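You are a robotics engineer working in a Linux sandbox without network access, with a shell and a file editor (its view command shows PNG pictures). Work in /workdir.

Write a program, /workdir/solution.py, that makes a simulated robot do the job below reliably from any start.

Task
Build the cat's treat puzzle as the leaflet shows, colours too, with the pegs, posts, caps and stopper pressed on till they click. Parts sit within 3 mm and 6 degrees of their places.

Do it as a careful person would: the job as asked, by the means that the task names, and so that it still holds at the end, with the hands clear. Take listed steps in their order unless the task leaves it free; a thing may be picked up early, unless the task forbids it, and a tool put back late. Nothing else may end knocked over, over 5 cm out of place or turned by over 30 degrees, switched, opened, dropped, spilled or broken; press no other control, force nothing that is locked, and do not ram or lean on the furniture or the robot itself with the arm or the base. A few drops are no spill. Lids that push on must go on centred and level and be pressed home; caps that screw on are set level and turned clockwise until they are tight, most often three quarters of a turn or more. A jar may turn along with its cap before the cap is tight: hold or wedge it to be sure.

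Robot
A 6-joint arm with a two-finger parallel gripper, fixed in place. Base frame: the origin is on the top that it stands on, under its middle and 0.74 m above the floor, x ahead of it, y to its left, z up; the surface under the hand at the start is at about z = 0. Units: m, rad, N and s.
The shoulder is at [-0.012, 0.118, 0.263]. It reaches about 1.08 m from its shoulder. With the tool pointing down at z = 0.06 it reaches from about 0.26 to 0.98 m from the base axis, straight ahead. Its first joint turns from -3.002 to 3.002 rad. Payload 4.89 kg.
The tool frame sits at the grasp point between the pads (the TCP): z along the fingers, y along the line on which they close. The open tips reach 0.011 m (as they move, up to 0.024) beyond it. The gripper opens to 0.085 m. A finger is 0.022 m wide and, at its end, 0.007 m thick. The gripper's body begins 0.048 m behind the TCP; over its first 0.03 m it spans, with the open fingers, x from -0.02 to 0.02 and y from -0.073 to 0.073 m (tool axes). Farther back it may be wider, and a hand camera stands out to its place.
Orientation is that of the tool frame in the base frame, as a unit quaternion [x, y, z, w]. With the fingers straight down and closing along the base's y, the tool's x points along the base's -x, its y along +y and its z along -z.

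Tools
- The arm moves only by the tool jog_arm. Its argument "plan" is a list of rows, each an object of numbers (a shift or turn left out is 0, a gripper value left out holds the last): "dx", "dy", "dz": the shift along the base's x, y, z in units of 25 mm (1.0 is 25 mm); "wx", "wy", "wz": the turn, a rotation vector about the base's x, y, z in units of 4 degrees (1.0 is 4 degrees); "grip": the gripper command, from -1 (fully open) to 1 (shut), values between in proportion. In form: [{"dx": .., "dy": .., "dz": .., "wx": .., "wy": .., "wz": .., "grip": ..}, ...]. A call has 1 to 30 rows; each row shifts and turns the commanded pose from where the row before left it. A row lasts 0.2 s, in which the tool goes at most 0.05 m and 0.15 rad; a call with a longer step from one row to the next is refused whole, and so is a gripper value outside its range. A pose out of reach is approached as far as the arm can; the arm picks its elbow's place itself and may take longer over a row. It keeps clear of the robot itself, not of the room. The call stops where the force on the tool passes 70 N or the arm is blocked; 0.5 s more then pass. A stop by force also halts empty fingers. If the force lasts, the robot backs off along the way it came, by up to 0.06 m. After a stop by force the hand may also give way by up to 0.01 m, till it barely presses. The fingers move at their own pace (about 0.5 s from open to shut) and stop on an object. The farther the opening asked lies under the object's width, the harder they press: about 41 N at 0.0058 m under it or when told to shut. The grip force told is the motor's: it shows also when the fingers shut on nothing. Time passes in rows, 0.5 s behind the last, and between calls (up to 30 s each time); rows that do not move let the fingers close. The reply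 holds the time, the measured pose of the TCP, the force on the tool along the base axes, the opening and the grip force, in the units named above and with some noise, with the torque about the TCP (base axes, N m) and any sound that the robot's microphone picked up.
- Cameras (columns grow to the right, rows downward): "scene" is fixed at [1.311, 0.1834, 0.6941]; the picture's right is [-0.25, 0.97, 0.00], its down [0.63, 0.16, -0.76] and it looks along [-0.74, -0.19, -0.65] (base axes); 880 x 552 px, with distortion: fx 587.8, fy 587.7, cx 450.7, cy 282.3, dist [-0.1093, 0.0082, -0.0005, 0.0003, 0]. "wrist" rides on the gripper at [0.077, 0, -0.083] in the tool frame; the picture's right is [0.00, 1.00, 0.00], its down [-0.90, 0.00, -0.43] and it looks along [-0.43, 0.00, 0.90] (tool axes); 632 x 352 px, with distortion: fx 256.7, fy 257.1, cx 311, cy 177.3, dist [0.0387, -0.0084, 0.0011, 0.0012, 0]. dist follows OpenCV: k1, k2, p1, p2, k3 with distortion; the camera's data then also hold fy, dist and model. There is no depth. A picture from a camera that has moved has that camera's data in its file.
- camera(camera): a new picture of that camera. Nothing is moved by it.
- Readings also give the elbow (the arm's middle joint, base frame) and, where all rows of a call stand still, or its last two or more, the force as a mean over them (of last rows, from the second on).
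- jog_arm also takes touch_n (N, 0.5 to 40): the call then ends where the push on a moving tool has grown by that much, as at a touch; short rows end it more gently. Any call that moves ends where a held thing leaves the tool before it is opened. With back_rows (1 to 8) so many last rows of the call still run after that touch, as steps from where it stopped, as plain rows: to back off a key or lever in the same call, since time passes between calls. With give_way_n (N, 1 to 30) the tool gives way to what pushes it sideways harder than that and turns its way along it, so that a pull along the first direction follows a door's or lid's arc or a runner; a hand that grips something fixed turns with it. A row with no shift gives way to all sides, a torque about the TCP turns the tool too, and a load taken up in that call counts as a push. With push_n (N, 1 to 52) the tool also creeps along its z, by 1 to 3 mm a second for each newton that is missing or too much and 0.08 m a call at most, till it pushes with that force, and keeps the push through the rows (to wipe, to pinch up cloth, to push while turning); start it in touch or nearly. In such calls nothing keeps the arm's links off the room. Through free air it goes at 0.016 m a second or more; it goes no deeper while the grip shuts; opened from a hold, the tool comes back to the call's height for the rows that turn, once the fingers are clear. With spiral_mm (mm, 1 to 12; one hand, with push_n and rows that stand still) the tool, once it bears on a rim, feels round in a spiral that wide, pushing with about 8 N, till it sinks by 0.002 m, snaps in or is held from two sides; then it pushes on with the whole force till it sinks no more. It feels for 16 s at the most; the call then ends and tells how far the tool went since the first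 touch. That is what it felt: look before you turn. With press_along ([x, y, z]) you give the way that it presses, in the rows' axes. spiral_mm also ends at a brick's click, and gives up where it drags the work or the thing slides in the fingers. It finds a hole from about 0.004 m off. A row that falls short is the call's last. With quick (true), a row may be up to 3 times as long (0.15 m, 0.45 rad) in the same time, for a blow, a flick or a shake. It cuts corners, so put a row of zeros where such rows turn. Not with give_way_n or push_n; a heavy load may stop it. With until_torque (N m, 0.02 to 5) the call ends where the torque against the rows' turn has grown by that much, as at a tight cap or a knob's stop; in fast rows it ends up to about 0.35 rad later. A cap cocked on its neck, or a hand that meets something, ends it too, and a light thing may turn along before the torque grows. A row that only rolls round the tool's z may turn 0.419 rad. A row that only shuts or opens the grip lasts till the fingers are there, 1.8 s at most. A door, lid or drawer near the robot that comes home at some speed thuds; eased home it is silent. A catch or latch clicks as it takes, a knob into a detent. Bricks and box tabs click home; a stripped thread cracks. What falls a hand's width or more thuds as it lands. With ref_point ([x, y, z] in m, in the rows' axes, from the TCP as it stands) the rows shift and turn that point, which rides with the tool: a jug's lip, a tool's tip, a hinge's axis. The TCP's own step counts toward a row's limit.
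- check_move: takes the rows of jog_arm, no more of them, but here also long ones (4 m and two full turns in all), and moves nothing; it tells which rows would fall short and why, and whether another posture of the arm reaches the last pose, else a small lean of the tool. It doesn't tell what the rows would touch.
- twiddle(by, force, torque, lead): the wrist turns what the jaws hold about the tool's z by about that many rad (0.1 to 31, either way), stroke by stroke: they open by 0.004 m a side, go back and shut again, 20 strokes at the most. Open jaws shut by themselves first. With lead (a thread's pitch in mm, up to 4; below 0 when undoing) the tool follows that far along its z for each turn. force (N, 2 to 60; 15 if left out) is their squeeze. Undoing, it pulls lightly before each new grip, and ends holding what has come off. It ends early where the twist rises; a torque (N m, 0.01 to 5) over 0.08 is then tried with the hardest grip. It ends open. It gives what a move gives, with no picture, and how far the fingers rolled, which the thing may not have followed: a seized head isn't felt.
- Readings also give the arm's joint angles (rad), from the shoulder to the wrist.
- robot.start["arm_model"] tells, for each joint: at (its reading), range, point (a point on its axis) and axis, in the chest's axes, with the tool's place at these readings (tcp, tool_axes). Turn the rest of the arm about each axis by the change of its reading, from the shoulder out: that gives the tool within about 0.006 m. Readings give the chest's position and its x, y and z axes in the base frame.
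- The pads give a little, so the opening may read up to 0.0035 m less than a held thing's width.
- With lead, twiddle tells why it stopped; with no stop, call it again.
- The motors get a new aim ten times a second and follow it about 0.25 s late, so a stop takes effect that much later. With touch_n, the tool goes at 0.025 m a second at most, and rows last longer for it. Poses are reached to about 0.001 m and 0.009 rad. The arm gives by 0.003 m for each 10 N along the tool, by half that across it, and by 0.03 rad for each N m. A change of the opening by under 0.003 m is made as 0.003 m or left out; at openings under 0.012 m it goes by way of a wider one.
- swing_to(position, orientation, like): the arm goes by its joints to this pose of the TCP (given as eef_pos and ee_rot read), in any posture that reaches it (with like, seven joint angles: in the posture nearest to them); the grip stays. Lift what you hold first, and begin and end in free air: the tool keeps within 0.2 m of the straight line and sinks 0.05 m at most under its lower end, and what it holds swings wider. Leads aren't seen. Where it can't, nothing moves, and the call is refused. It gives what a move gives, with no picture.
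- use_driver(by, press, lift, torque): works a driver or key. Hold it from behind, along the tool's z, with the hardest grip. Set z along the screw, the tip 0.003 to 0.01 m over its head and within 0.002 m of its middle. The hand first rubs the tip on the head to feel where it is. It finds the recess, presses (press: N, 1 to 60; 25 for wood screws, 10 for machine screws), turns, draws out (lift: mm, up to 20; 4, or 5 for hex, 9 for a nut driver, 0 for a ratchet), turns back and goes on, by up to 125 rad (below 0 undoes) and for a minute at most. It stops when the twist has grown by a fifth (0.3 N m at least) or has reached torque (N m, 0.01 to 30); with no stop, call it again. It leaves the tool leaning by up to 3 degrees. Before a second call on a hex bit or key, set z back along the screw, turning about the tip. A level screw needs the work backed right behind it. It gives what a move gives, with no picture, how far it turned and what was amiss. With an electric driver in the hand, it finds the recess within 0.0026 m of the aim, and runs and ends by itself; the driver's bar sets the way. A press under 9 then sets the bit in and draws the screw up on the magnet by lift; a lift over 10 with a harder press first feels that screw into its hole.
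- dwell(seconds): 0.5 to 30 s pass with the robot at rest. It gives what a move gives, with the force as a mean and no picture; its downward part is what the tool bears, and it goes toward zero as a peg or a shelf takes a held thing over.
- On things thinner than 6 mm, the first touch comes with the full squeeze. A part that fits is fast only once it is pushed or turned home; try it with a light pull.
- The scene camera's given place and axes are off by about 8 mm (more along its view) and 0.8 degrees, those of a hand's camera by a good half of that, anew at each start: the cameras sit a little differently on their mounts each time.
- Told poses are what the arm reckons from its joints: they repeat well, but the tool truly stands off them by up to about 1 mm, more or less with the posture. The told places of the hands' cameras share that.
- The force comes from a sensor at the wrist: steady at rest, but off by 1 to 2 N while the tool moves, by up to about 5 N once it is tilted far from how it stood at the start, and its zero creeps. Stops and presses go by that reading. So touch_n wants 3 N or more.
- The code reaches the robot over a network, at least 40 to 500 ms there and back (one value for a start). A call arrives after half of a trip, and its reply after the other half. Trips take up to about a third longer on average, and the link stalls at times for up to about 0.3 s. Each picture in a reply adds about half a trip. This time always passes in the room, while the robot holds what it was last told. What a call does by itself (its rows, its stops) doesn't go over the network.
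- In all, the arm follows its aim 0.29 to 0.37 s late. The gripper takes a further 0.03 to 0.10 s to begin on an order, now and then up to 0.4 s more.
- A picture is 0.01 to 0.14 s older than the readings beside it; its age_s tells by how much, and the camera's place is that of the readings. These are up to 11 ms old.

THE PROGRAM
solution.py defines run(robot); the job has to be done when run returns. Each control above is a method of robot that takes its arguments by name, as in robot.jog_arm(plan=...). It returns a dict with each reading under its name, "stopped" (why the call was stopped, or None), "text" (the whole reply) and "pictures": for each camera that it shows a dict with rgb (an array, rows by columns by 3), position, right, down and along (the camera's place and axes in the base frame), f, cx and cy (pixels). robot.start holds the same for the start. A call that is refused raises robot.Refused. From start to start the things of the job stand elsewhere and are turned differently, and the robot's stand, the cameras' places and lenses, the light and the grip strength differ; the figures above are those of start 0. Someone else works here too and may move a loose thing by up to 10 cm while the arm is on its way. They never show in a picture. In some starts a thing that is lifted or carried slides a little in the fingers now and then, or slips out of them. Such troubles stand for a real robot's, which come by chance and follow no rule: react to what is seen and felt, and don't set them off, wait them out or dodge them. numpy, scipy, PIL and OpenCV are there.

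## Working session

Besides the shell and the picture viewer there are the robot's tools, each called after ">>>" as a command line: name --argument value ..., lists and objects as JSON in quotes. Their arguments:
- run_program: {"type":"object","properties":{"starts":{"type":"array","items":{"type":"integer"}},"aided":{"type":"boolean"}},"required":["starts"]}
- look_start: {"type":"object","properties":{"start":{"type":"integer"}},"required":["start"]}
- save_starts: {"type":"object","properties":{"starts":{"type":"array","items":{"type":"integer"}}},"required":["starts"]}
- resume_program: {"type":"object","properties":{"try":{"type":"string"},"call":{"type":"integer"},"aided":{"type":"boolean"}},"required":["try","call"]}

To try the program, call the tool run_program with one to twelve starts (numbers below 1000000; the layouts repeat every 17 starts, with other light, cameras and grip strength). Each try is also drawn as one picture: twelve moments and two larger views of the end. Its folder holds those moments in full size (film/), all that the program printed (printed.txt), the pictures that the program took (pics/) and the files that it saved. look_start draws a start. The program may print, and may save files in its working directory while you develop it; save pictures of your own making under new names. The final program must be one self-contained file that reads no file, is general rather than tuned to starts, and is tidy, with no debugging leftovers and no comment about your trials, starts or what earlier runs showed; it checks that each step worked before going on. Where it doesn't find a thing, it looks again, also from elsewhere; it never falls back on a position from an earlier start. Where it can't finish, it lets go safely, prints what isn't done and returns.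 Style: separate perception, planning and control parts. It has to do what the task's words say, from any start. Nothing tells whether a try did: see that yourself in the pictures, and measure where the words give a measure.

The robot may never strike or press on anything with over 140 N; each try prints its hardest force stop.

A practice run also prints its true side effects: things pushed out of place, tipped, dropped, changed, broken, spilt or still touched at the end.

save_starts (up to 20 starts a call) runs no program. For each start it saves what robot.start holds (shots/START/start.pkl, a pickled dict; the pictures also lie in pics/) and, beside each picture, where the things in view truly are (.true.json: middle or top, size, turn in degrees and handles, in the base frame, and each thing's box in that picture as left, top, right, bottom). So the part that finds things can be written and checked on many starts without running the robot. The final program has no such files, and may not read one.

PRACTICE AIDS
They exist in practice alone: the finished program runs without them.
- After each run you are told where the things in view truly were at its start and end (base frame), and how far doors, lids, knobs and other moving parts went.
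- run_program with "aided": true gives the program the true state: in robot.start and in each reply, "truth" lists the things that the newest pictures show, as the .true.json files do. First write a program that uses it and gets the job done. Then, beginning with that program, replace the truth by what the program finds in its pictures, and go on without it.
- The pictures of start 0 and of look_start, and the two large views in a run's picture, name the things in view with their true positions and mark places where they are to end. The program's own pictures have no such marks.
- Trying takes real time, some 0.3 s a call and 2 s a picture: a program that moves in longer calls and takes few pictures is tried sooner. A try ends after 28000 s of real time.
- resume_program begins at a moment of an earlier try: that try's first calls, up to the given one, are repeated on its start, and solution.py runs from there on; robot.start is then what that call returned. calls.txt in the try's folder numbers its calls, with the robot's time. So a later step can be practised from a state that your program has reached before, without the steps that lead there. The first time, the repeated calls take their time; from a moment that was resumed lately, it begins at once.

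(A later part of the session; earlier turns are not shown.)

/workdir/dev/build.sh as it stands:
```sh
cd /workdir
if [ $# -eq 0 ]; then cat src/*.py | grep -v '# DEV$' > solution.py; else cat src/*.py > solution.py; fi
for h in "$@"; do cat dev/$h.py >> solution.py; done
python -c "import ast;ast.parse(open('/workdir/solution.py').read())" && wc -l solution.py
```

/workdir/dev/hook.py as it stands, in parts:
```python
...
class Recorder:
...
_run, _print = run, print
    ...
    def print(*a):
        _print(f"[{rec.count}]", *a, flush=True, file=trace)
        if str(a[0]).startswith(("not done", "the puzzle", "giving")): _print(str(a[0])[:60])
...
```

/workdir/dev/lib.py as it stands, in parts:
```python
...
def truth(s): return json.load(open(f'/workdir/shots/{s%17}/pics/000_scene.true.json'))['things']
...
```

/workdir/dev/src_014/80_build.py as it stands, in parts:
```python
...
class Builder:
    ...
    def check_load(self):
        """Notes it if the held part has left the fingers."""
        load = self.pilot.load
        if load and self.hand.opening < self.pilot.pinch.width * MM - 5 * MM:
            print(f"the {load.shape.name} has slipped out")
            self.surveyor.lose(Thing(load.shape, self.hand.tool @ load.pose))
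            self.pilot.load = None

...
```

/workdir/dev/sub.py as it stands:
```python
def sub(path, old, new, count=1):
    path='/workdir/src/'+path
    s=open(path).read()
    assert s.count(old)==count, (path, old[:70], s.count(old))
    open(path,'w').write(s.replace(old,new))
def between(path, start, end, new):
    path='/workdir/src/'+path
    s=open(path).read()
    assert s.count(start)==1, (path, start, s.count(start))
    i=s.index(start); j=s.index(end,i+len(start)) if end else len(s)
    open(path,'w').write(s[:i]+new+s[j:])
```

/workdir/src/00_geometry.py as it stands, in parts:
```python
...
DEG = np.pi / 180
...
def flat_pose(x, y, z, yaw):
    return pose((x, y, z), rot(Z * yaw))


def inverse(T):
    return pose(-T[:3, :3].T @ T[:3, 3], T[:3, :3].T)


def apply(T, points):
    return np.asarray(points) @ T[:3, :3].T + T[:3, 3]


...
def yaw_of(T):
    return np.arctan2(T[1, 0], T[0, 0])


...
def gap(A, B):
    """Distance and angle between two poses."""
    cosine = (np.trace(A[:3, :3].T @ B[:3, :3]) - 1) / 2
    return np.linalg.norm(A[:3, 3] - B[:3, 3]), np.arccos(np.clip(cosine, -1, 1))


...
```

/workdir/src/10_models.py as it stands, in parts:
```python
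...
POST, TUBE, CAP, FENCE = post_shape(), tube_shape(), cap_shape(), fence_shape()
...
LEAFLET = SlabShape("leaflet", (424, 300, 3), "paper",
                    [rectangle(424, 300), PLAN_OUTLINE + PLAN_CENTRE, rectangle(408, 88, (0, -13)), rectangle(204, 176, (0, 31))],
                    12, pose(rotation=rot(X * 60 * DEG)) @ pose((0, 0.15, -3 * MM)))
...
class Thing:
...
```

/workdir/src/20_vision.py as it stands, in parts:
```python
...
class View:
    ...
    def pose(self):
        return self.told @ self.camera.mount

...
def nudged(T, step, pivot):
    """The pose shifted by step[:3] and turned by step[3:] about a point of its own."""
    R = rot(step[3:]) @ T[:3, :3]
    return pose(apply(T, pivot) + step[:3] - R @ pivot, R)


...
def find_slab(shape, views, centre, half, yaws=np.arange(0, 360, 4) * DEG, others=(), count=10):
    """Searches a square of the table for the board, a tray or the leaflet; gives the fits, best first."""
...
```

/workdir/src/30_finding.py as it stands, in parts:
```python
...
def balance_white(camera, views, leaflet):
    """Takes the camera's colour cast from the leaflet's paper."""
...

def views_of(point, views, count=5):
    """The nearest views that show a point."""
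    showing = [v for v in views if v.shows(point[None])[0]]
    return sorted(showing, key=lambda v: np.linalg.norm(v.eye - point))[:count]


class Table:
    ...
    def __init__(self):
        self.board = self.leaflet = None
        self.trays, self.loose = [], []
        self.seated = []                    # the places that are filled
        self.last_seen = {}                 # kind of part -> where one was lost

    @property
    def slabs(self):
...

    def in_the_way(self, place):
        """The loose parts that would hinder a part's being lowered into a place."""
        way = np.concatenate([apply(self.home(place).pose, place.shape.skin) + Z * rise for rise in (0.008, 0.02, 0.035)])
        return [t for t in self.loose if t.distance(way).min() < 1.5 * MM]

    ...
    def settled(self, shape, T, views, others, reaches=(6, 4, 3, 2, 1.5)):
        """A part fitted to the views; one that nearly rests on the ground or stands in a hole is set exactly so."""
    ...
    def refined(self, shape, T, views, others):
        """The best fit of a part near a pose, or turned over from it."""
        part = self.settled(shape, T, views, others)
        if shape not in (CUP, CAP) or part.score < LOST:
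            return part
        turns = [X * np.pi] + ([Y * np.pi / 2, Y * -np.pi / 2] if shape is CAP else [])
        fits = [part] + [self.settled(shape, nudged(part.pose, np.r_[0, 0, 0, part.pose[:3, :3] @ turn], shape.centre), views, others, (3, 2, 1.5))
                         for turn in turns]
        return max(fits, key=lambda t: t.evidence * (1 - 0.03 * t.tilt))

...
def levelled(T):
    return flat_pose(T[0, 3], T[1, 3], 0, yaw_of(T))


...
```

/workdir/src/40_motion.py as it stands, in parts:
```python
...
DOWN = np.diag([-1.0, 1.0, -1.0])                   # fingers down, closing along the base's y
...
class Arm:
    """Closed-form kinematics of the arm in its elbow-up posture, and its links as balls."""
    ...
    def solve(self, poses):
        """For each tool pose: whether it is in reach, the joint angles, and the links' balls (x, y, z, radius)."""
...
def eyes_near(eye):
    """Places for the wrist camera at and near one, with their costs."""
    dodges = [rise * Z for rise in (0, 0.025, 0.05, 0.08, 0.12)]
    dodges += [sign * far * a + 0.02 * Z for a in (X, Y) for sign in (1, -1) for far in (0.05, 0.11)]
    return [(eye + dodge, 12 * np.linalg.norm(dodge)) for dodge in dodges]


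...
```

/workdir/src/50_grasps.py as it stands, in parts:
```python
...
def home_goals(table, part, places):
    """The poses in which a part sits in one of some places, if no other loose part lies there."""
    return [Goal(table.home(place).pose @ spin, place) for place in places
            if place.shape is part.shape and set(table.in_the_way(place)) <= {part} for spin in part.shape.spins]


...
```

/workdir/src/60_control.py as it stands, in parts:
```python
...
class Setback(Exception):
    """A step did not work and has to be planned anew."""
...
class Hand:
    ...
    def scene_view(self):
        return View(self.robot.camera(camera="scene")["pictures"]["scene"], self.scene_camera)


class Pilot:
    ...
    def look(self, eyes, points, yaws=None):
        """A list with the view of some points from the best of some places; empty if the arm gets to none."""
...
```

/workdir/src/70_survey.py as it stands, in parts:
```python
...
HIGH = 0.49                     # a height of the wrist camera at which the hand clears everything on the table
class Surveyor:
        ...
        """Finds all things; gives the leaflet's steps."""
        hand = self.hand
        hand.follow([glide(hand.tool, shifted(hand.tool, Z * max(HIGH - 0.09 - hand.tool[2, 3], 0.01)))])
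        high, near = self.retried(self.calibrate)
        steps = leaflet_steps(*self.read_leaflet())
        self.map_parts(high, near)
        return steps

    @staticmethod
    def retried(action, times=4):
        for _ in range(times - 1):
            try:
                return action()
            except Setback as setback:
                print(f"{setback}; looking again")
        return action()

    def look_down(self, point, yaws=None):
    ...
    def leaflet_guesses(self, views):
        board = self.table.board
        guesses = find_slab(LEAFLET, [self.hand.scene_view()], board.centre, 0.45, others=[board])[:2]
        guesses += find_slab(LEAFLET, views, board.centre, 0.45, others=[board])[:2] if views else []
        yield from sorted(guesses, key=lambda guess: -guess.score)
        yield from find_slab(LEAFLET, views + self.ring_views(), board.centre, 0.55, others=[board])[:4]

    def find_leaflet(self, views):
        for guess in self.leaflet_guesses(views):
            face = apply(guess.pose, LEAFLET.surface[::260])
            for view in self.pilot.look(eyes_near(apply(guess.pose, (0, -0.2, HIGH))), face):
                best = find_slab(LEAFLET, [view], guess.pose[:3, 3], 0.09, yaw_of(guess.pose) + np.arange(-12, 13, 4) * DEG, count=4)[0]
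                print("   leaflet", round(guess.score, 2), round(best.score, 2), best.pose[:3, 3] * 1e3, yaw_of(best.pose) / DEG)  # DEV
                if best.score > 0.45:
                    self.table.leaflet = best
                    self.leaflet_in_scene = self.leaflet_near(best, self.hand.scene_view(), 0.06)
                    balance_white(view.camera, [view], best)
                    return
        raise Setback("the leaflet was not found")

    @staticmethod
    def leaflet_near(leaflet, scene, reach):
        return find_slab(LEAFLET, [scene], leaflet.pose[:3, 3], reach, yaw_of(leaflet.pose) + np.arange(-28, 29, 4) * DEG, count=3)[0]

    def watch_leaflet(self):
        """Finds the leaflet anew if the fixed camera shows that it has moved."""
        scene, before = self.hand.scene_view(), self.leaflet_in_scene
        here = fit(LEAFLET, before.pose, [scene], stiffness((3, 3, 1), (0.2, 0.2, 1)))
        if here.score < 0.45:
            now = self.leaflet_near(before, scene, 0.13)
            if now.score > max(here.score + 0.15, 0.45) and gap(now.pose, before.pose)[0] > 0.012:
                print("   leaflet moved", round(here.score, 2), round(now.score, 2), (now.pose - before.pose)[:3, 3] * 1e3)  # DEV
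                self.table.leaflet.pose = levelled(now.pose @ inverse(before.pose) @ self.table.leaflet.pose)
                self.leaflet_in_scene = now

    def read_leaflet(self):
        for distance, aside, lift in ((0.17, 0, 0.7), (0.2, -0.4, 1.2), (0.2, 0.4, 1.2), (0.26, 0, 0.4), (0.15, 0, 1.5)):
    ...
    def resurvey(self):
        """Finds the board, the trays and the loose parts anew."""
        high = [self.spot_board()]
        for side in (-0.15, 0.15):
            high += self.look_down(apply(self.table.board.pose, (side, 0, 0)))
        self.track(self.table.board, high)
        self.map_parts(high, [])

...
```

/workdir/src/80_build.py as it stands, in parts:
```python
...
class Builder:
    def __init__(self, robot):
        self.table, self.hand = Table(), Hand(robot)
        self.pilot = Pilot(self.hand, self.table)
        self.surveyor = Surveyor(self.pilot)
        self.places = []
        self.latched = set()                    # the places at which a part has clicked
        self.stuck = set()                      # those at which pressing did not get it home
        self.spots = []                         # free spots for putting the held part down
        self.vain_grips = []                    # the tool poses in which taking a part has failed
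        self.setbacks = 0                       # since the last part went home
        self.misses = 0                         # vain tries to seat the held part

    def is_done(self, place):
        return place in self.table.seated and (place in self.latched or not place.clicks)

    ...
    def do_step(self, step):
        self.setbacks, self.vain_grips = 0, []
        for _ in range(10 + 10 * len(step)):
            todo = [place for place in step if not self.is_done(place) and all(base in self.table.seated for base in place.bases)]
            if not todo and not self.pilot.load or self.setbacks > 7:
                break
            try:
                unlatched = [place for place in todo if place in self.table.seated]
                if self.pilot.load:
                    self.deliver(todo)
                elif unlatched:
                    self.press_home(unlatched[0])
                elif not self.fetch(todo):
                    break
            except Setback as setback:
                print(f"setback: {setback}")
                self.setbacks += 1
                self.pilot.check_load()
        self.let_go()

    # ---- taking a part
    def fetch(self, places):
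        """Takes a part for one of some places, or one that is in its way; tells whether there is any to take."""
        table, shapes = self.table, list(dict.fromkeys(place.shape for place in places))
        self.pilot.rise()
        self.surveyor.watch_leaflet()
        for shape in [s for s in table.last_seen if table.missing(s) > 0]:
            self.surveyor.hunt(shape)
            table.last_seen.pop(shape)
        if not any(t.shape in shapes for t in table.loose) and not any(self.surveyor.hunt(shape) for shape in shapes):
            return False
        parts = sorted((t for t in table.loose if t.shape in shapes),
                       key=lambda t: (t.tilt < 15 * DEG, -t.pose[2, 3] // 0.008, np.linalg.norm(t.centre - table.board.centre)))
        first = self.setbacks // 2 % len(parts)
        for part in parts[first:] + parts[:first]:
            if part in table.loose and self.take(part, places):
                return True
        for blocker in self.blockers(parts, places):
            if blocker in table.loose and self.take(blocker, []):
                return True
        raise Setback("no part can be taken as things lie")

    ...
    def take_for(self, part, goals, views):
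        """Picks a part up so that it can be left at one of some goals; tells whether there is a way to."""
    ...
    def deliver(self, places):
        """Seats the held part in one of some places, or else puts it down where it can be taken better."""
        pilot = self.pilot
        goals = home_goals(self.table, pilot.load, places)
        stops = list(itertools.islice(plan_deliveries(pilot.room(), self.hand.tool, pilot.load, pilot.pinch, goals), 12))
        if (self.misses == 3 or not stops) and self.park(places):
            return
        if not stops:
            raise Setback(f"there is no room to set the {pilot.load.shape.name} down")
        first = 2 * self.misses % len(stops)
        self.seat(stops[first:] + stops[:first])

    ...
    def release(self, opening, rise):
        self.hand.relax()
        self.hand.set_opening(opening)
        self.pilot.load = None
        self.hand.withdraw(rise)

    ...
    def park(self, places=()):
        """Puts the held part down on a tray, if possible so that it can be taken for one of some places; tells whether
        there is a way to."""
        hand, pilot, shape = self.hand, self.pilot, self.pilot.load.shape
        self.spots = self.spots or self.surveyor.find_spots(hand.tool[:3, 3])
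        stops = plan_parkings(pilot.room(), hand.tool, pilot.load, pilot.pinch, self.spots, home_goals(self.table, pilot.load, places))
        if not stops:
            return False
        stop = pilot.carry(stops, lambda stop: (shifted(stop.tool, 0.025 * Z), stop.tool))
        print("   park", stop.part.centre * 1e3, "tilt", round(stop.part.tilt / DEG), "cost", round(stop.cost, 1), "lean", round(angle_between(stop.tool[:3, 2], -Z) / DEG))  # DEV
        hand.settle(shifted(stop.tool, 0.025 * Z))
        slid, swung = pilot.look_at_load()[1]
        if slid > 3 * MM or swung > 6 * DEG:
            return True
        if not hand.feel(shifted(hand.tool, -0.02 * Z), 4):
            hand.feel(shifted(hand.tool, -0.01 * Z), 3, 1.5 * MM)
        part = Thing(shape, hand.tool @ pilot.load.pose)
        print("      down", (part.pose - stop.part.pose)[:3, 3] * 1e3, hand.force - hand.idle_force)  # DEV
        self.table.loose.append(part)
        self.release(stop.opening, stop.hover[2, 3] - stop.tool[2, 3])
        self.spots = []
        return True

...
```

View /workdir/dev/z.png

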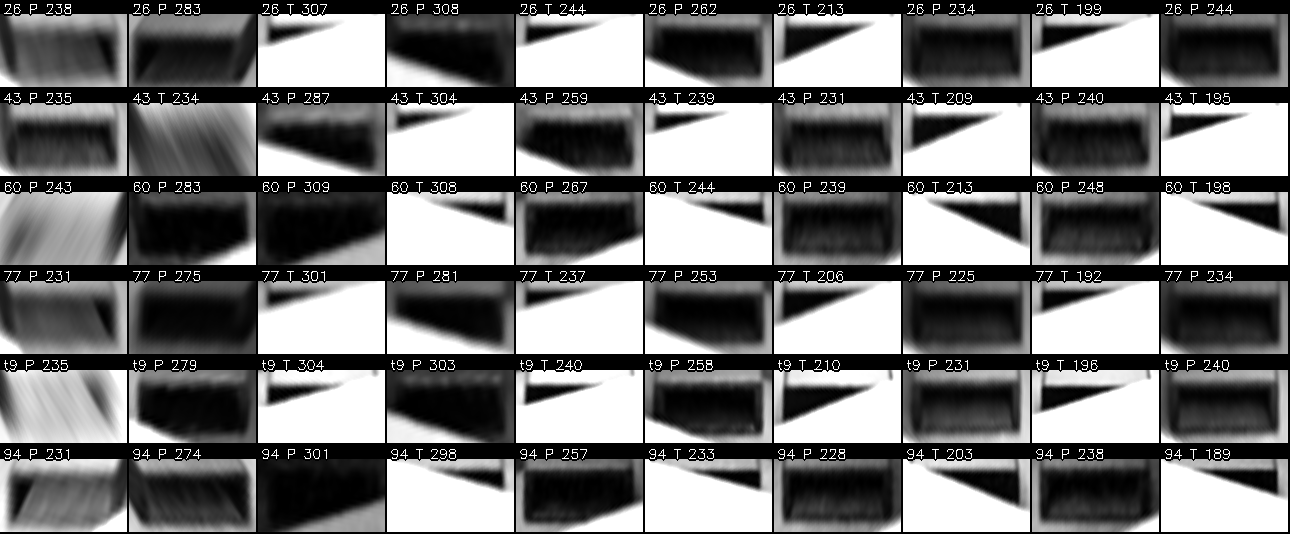

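```bash
cd /workdir && cat > /tmp/e.py <<'E'
exec(open('/workdir/dev/sub.py').read())
sub('30_finding.py','''        self.last_seen = {}                 # kind of part -> where one was lost
''','''        self.last_seen = {}                 # kind of part -> where one was lost
        self.laid = []                      # the poses in which parts were put down with their way up known
''')
sub('30_finding.py','''    def in_the_way(self, place):''','''    def knows_way_up(self, part):
        return shows_way_up(part) or any(np.less(gap(part.pose, T), (0.015, 30 * DEG)).all() for T in self.laid)

    def in_the_way(self, place):''')
sub('30_finding.py','''def views_of(point''','''def shows_way_up(part):
    """Pictures tell which way up a part is, but for a cap on its side: its pocket is then black on black."""
    return part.shape is not CAP or abs(part.pose[2, 2]) > 0.7


def views_of(point''')
sub('30_finding.py','''        turns = [X * np.pi] + ([Y * np.pi / 2, Y * -np.pi / 2] if shape is CAP else [])
        fits = [part] + [self.settled(shape, nudged(part.pose, np.r_[0, 0, 0, part.pose[:3, :3] @ turn], shape.centre), views, others, (3, 2, 1.5))
                         for turn in turns]
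''','''        turns = ([X * np.pi] if shows_way_up(part) else []) + ([Y * np.pi / 2, Y * -np.pi / 2] if shape is CAP else [])
        starts = [nudged(part.pose, np.r_[0, 0, 0, part.pose[:3, :3] @ turn], shape.centre) for turn in turns]
        fits = [part] + [self.settled(shape, start, views, others, (3, 2, 1.5)) for start in starts]
''')
sub('80_build.py','''        self.spots = []
        if self.take_for(part, home_goals(table, part, places), views):
''','''        self.spots, self.knows_way_up = [], table.knows_way_up(part)
        if self.knows_way_up and self.take_for(part, home_goals(table, part, places), views):
''')
sub('80_build.py','''        pilot = self.pilot
        goals = home_goals(self.table, pilot.load, places)
''','''        pilot, places = self.pilot, places if self.knows_way_up else []
        goals = home_goals(self.table, pilot.load, places)
''')
sub('80_build.py','''        self.table.loose.append(part)
        self.release(''','''        self.table.loose.append(part)
        if self.knows_way_up:
            self.table.laid.append(part.pose)
        self.release(''')
sub('80_build.py','''        self.misses = 0                         # vain tries to seat the held part
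''','''        self.misses = 0                         # vain tries to seat the held part
        self.knows_way_up = True                # of the held part; if not, it is laid flat and looked at
        self.in_doubt = False                   # whether setbacks suggest that things no longer lie as they were seen
''')
sub('80_build.py','''                self.setbacks += 1
                self.pilot.check_load()
''','''                self.setbacks += 1
                self.in_doubt |= self.setbacks % 4 == 3
                self.pilot.check_load()
''')
sub('80_build.py','''        self.surveyor.watch_leaflet()
''','''        self.surveyor.watch_leaflet()
        if self.in_doubt and self.setbacks:
            self.in_doubt = False
            self.surveyor.resurvey()
''')
E
python /tmp/e.py; grep -H -B2 -A3 "leaflet moved" runs/01[67]_*/trace.txt | cut -c1-170; grep -H "\]    leaflet" runs/017_start5/trace.txt runs/017_start12/trace.txt
```

```text
runs/016_start0/trace.txt-[38]    tray 0.89 0.86 [308.4    4.59   0.17] 4
runs/016_start0/trace.txt-[38]    parts [('tall peg', 0.77, 93), ('yellow cover', 0.55, 0)] missing []
runs/016_start0/trace.txt:[39]    leaflet moved 0.26 0.69 [43.12  2.79 -0.62]
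runs/016_start0/trace.txt-[43]       track tray 0.86 127 [ 0.18  0.12 -0.07] -0.06
runs/016_start0/trace.txt-[43]       refit post 0.65 289 [ 0.79 -0.74 -0.01] tilt 0.0
runs/016_start0/trace.txt-[43]   take post tilt 0 [815.47 135.45  49.04]
--
runs/017_start12/trace.txt-[608]       push 15 3.5 [-0.6   4.6  13.07] False
runs/017_start12/trace.txt-[609]       push 27 -0.3 [-2.67  7.49 22.6 ] True
runs/017_start12/trace.txt:[615]    leaflet moved 0.36 0.76 [-14.15  -4.89  -0.58]
runs/017_start12/trace.txt-[622]       track tray 0.78 271 [ 0.21 -0.31 -0.  ] -0.06
runs/017_start12/trace.txt-[622]       refit tall peg 0.75 228 [ 0.11 -0.25 -0.1 ] tilt 93.4
runs/017_start12/trace.txt-[622]   take tall peg tilt 93 [ 629.76 -740.54    8.68]
--
runs/017_start5/trace.txt-[39]    tray 0.83 0.8 [-318.7    14.4    -0.31] 4
runs/017_start5/trace.txt-[39]    parts [('short peg', 0.72, 90), ('tall peg', 0.54, 51)] missing []
runs/017_start5/trace.txt:[40]    leaflet moved 0.44 0.66 [21.2  22.02 10.93]
runs/017_start5/trace.txt-[45]       track tray 0.87 123 [-0.15  0.29  0.07] 0.01
runs/017_start5/trace.txt-[45]       refit post 0.68 296 [0.18 0.3  0.13] tilt 0.0
runs/017_start5/trace.txt-[45]   take post tilt 0 [ 492.68 -175.93   48.94]
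runs/017_start5/trace.txt:[13]    leaflet 0.75 0.69 [ 262.84 -442.47    0.58] 83.28028468097712
runs/017_start5/trace.txt:[40]    leaflet moved 0.44 0.66 [21.2  22.02 10.93]
runs/017_start12/trace.txt:[13]    leaflet 0.79 0.61 [ 263.26 -410.6     0.6 ] 91.20267038598324
runs/017_start12/trace.txt:[615]    leaflet moved 0.36 0.76 [-14.15  -4.89  -0.58]
```

```bash
cd /workdir && python - <<'E'
import cv2
a=cv2.imread('runs/016_start0/film.png');print(a.shape)
h=a.shape[0];cv2.imwrite('dev/z.png',cv2.resize(a,None,fx=0.75,fy=0.75,interpolation=cv2.INTER_AREA))
E
head -9 runs/016_start0/trace.txt | cut -c1-140; python - <<'E'
import pickle,numpy as np
r=pickle.load(open('/workdir/shots/0/start.pkl','rb'));m=r['arm_model'];print({k:np.round(v,3).tolist() for k,v in m.items() if k in('point','range','at')})
E
```

```text
(1000, 1280, 3)
[4]    board 0.94 [606.32 -74.56   5.16] 44.9759545917253
[10]    calibrated 0.96 [607.73 -71.94   0.13] [1.52 4.99 6.16] [0.94 0.95 0.94 0.94]
[13]    leaflet 0.74 0.66 [478.06 106.12   0.67] 46.327524246140754
[20]    calibrated 0.96 [607.72 -71.78   0.41] [-0.43  5.74  5.32] [0.91 0.94 0.94 0.94 0.91 0.93 0.92]
[22]    plan (['red', 'yellow', 'blue'], ['orange', 'teal', 'orange', 'teal', 'orange', 'teal'])
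[30]    tray 0.89 0.84 [-322.31   17.34   -0.64] 4
[38]    tray 0.89 0.86 [308.4    4.59   0.17] 4
[38]    parts [('tall peg', 0.77, 93), ('yellow cover', 0.55, 0)] missing []
[39]    leaflet moved 0.26 0.69 [43.12  2.79 -0.62]
{'at': [0.549, 0.271, 0.0, 1.716, 1.986, 1.571, 0.548], 'range': [[-2.967, 2.967], [-1.658, 1.955], [0.0, 0.0], [0.035, 2.862], [-1.152, 4.765], [-2.967, 2.967], [-3.054, 3.054]], 'point': [[0.06, 0.0, 0.0], [-0.012, 0.118, 0.0], [-0.012, 0.118, 0.0], [0.153, 0.065, 0.41], [0.459, 0.252, 0.251], [0.393, 0.361, 0.251], [0.478, 0.413, 0.151]]}
```

View /workdir/dev/z.png

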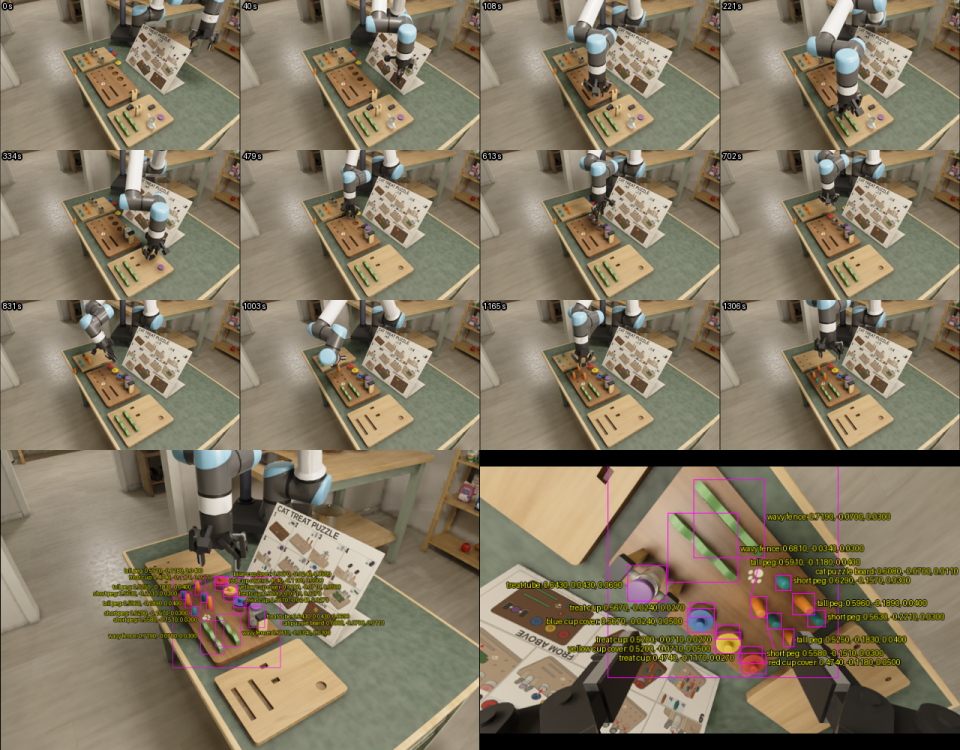

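```bash
cd /workdir && cat > /tmp/t5.py <<'E'
exec(open('/workdir/dev/t_cap.py').read().split("def cases")[0])
import re
seen={}
for f in sorted(glob.glob('runs/01[567]_*/trace.txt')):
    s=int(f.split('start')[1].split('/')[0])
    m=[l for l in open(f) if ']    leaflet 0' in l][-1];x=[float(v) for v in re.findall(r'-?\d+\.?\d*',m)]
    seen[s]=flat_pose(x[3]/1e3,x[4]/1e3,0,x[6]*DEG)
pickle.dump(seen,open('dev/leaflets.pkl','wb'))
for s in sorted(seen):
    r0=pickle.load(open(f'shots/{s}/start.pkl','rb'));arm=Arm(r0['arm_model'],np.array(r0['chest position']))
    P=apply(seen[s],LEAFLET.surface);P=P[P[:,2]>.2]-arm.shoulder;d=np.hypot(P[:,0],P[:,1]);k=d.argmin()
    print(s,'r %.3f bearing %.2f -> pan %.2f'%(d[k],np.arctan2(P[k,1],P[k,0]),np.arctan2(P[k,1],P[k,0])-np.pi/2),arm.shoulder.round(3),end=' | ' if s%2==0 else '\n')
S=pickle.load(open('runs/016_start0/states.pkl','rb'));r0=pickle.load(open(f'shots/0/start.pkl','rb'));arm=Arm(r0['arm_model'],np.array(r0['chest position']))
print();print(np.array([arm.solve([s['tool']])[1][0,0] for s in S]))
print([(n,round(arm.solve([pose(p[:3,3],DOWN)])[1][0,0],2)) for n,p,_ in S[0]['loose']])
print([ (s['call'],(s['slabs'][1][1][:2,3]*1e3).round(),round(yaw_of(s['slabs'][1][1])/DEG,1)) for s in (S[0],S[-1])])
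E
OMP_NUM_THREADS=1 python /tmp/t5.py
```

```text
0 r 0.173 bearing 0.33 -> pan -1.24 [ 0.06 -0.    0.26] | 1 r 0.220 bearing -0.46 -> pan -2.03 [0.06 0.   0.26]
2 r 0.297 bearing -0.43 -> pan -2.00 [0.06 0.   0.26] | 3 r 0.235 bearing -0.79 -> pan -2.36 [0.06 0.   0.26]
4 r 0.156 bearing 0.16 -> pan -1.41 [0.06 0.   0.26] | 5 r 0.228 bearing -1.22 -> pan -2.79 [ 0.06 -0.    0.26]
6 r 0.278 bearing -0.36 -> pan -1.93 [0.06 0.   0.26] | 7 r 0.255 bearing -0.49 -> pan -2.06 [0.06 0.   0.26]
8 r 0.216 bearing -0.75 -> pan -2.32 [0.06 0.   0.26] | 9 r 0.309 bearing -0.21 -> pan -1.78 [0.06 0.   0.26]
10 r 0.327 bearing 0.49 -> pan -1.08 [ 0.06 -0.    0.26] | 11 r 0.292 bearing -0.42 -> pan -1.99 [0.06 0.   0.26]
12 r 0.208 bearing -1.33 -> pan -2.90 [0.06 0.   0.26] | 13 r 0.347 bearing -0.51 -> pan -2.08 [ 0.06 -0.    0.26]
14 r 0.239 bearing 0.43 -> pan -1.14 [0.06 0.   0.26] | 15 r 0.258 bearing 0.24 -> pan -1.33 [0.06 0.   0.26]
16 r 0.255 bearing -0.54 -> pan -2.11 [ 0.06 -0.    0.26] | 
[-0.27 -0.15 -0.11 -0.16 -0.21 -0.05 -0.16 -0.24 -0.11 -0.06 -0.21  0.05 -0.14 -1.19 -0.59 -1.45 -0.44 -1.52 -0.32 -1.09 -0.7  -0.21 -0.21 -1.51 -0.49 -2.3
 -0.21 -1.45 -0.63  0.11 -0.32  0.05 -0.32 -1.12 -0.39 -0.66 -0.58 -0.88 -0.66 -1.   -0.47 -0.98 -0.55 -1.26 -0.3 ]
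[('tube', np.float64(0.09)), ('cup', np.float64(-0.86)), ('post', np.float64(-0.06)), ('fence', np.float64(-0.03)), ('cup', np.float64(-1.12)), ('cup', np.float64(-1.26)), ('fence', np.float64(-0.08)), ('post', np.float64(0.0)), ('blue cover', np.float64(-1.49)), ('cap', np.float64(-0.07)), ('cap', np.float64(0.09)), ('tall peg', np.float64(-1.04)), ('red cover', np.float64(-1.22)), ('tall peg', np.float64(-0.91)), ('stopper', np.float64(0.16)), ('short peg', np.float64(-1.16)), ('short peg', np.float64(-0.89)), ('short peg', np.float64(-1.01)), ('tall peg', np.float64(-0.81)), ('yellow cover', np.float64(-0.68))]
[(39, array([521., 109.]), np.float64(52.2)), (648, array([521., 109.]), np.float64(52.2))]
```

```bash
cd /workdir && cat > /tmp/t5.py <<'E'
exec(open('/workdir/dev/t_cap.py').read().split("def cases")[0])
for s in (4,14):
    r0=pickle.load(open(f'shots/{s}/start.pkl','rb'));arm=Arm(r0['arm_model'],np.array(r0['chest position']))
    print(s,[(t['name'][:9],float(round(arm.solve([pose(t['centre'],DOWN)])[1][0,0],2))) for t in truth(s)])
E
OMP_NUM_THREADS=1 python /tmp/t5.py; grep -c "" runs/015_start4/trace.txt; grep -c watch_leaflet runs/015_start4/solution.py; grep "\]    leaflet" runs/015_start4/trace.txt; python - <<'E'
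import cv2
a=cv2.imread('/workdir/runs/015_start4/film.png');cv2.imwrite('/workdir/dev/z.png',a[:600])
E
```

```text
4 [('cat puzzl', -0.32), ('treat cup', -1.5), ('red cup c', -1.31), ('treat cup', -1.04), ('yellow cu', -0.88), ('treat cup', -0.86), ('blue cup ', -1.32), ('wavy fenc', -0.06), ('wavy fenc', -0.02), ('treat tub', 0.02), ('tall peg', -1.09), ('short peg', -1.12), ('tall peg', -1.0), ('short peg', -1.13), ('tall peg', -0.88), ('short peg', -0.97)]
14 [('cat puzzl', -0.37), ('treat cup', -0.92), ('red cup c', -1.23), ('treat cup', -1.13), ('yellow cu', -0.93), ('treat cup', -0.95), ('blue cup ', -1.21), ('wavy fenc', -0.05), ('wavy fenc', -0.02), ('treat tub', 0.08), ('tall peg', -1.14), ('short peg', -0.74), ('tall peg', -1.06), ('short peg', -0.76), ('tall peg', -0.94), ('short peg', -0.85)]
302
2
[14]    leaflet 0.65 0.59 [461.78 103.86   0.51] 52.97763338111904
[43]    leaflet moved 0.24 0.62 [ 18.58 -14.77  -0.75]
```

View /workdir/dev/z.png

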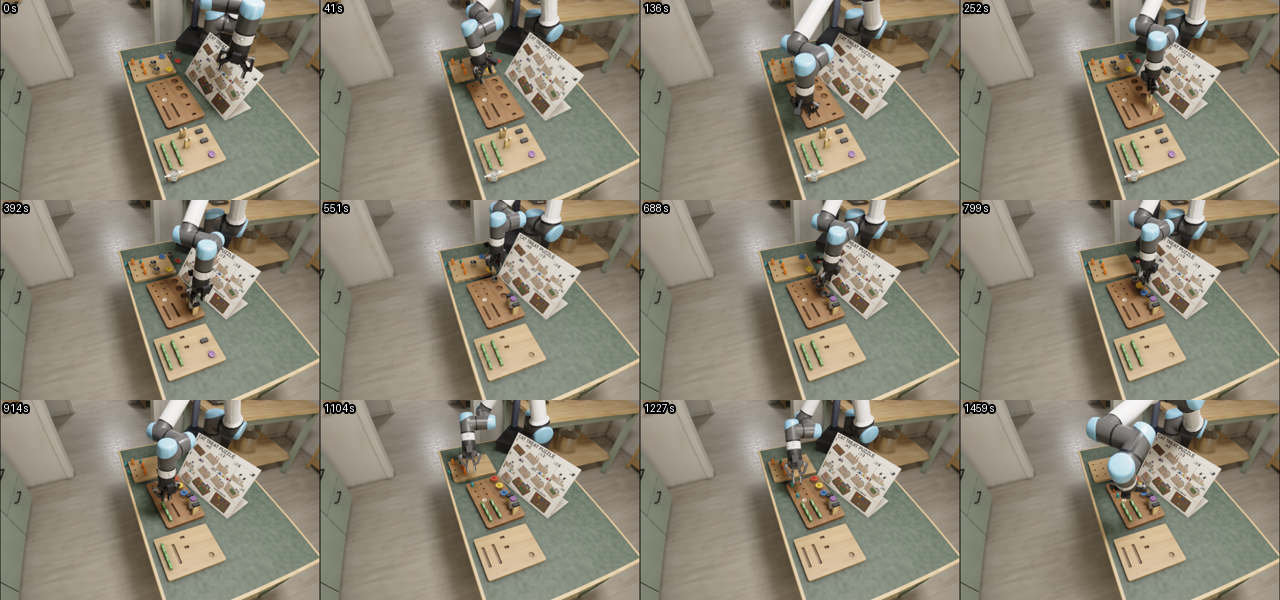

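```bash
cd /workdir && cat > /tmp/e.py <<'E'
exec(open('/workdir/dev/sub.py').read())
sub('70_survey.py','''                self.table.leaflet.pose = levelled(now.pose @ inverse(before.pose) @ self.table.leaflet.pose)
                self.leaflet_in_scene = now
''','''                self.table.leaflet.pose = levelled(now.pose @ inverse(before.pose) @ self.table.leaflet.pose)
                self.leaflet_in_scene = now
                self.face_leaflet(self.table.leaflet.pose)
''')
between('70_survey.py','    def find_leaflet(self, views):','    @staticmethod\n    def leaflet_near','''    def face_leaflet(self, guess):
        """Fits the leaflet to a view of its face; gives that view, or None if it does not show the leaflet."""
        for view in self.pilot.look(eyes_near(apply(guess, (0, -0.2, HIGH))), apply(guess, LEAFLET.surface[::260])):
            best = self.leaflet_near(guess, view, 0.09, 12)
            print("   leaflet", 0, round(best.score, 2), best.pose[:3, 3] * 1e3, yaw_of(best.pose) / DEG)  # DEV
            if best.score > 0.45:
                self.table.leaflet = best
                return view
        return None

    def find_leaflet(self, views):
        for guess in self.leaflet_guesses(views):
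            view = self.face_leaflet(guess.pose)
            if view:
                self.leaflet_in_scene = self.leaflet_near(self.table.leaflet.pose, self.hand.scene_view(), 0.06, 28)
                balance_white(view.camera, [view], self.table.leaflet)
                return
        raise Setback("the leaflet was not found")

''')
between('70_survey.py','    def leaflet_near(','    def watch_leaflet','''    def leaflet_near(guess, view, reach, degrees):
        yaws = yaw_of(guess) + np.arange(-degrees, degrees + 1, 4) * DEG
        return find_slab(LEAFLET, [view], guess[:3, 3], reach, yaws, count=4)[0]

''')
sub('70_survey.py','now = self.leaflet_near(before, scene, 0.13)','now = self.leaflet_near(before.pose, scene, 0.13, 28)')
s=open('/workdir/dev/hook.py').read()
if '_fin' not in s:
    s+='''
_fin, _sur = Builder.finish, Surveyor.map_parts
def map_parts(self, *a):
    if not hasattr(self, "first"): self.first = Thing(LEAFLET, self.table.leaflet.pose.copy())
    return _sur(self, *a)
def finish(self):
    _fin(self)
    s = self.surveyor
    if s.face_leaflet(self.table.leaflet.pose): _print("leaflet %.0f mm %.0f deg" % (np.linalg.norm(self.table.leaflet.centre - s.first.centre) * 1e3, gap(self.table.leaflet.pose, s.first.pose)[1] / DEG))
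Builder.finish, Surveyor.map_parts = finish, map_parts
'''
    open('/workdir/dev/hook.py','w').write(s)
E
python /tmp/e.py && sh dev/build.sh && python dev/lint.py | tail -20; sh dev/build.sh hook; cp -r src dev/src_020
```

```text
2670 solution.py
undefined []
attrs []
unused ['run']
long [(422, 138), (432, 136), (440, 138), (449, 141), (1761, 148), (1763, 136), (2262, 136)]
2753 solution.py
```

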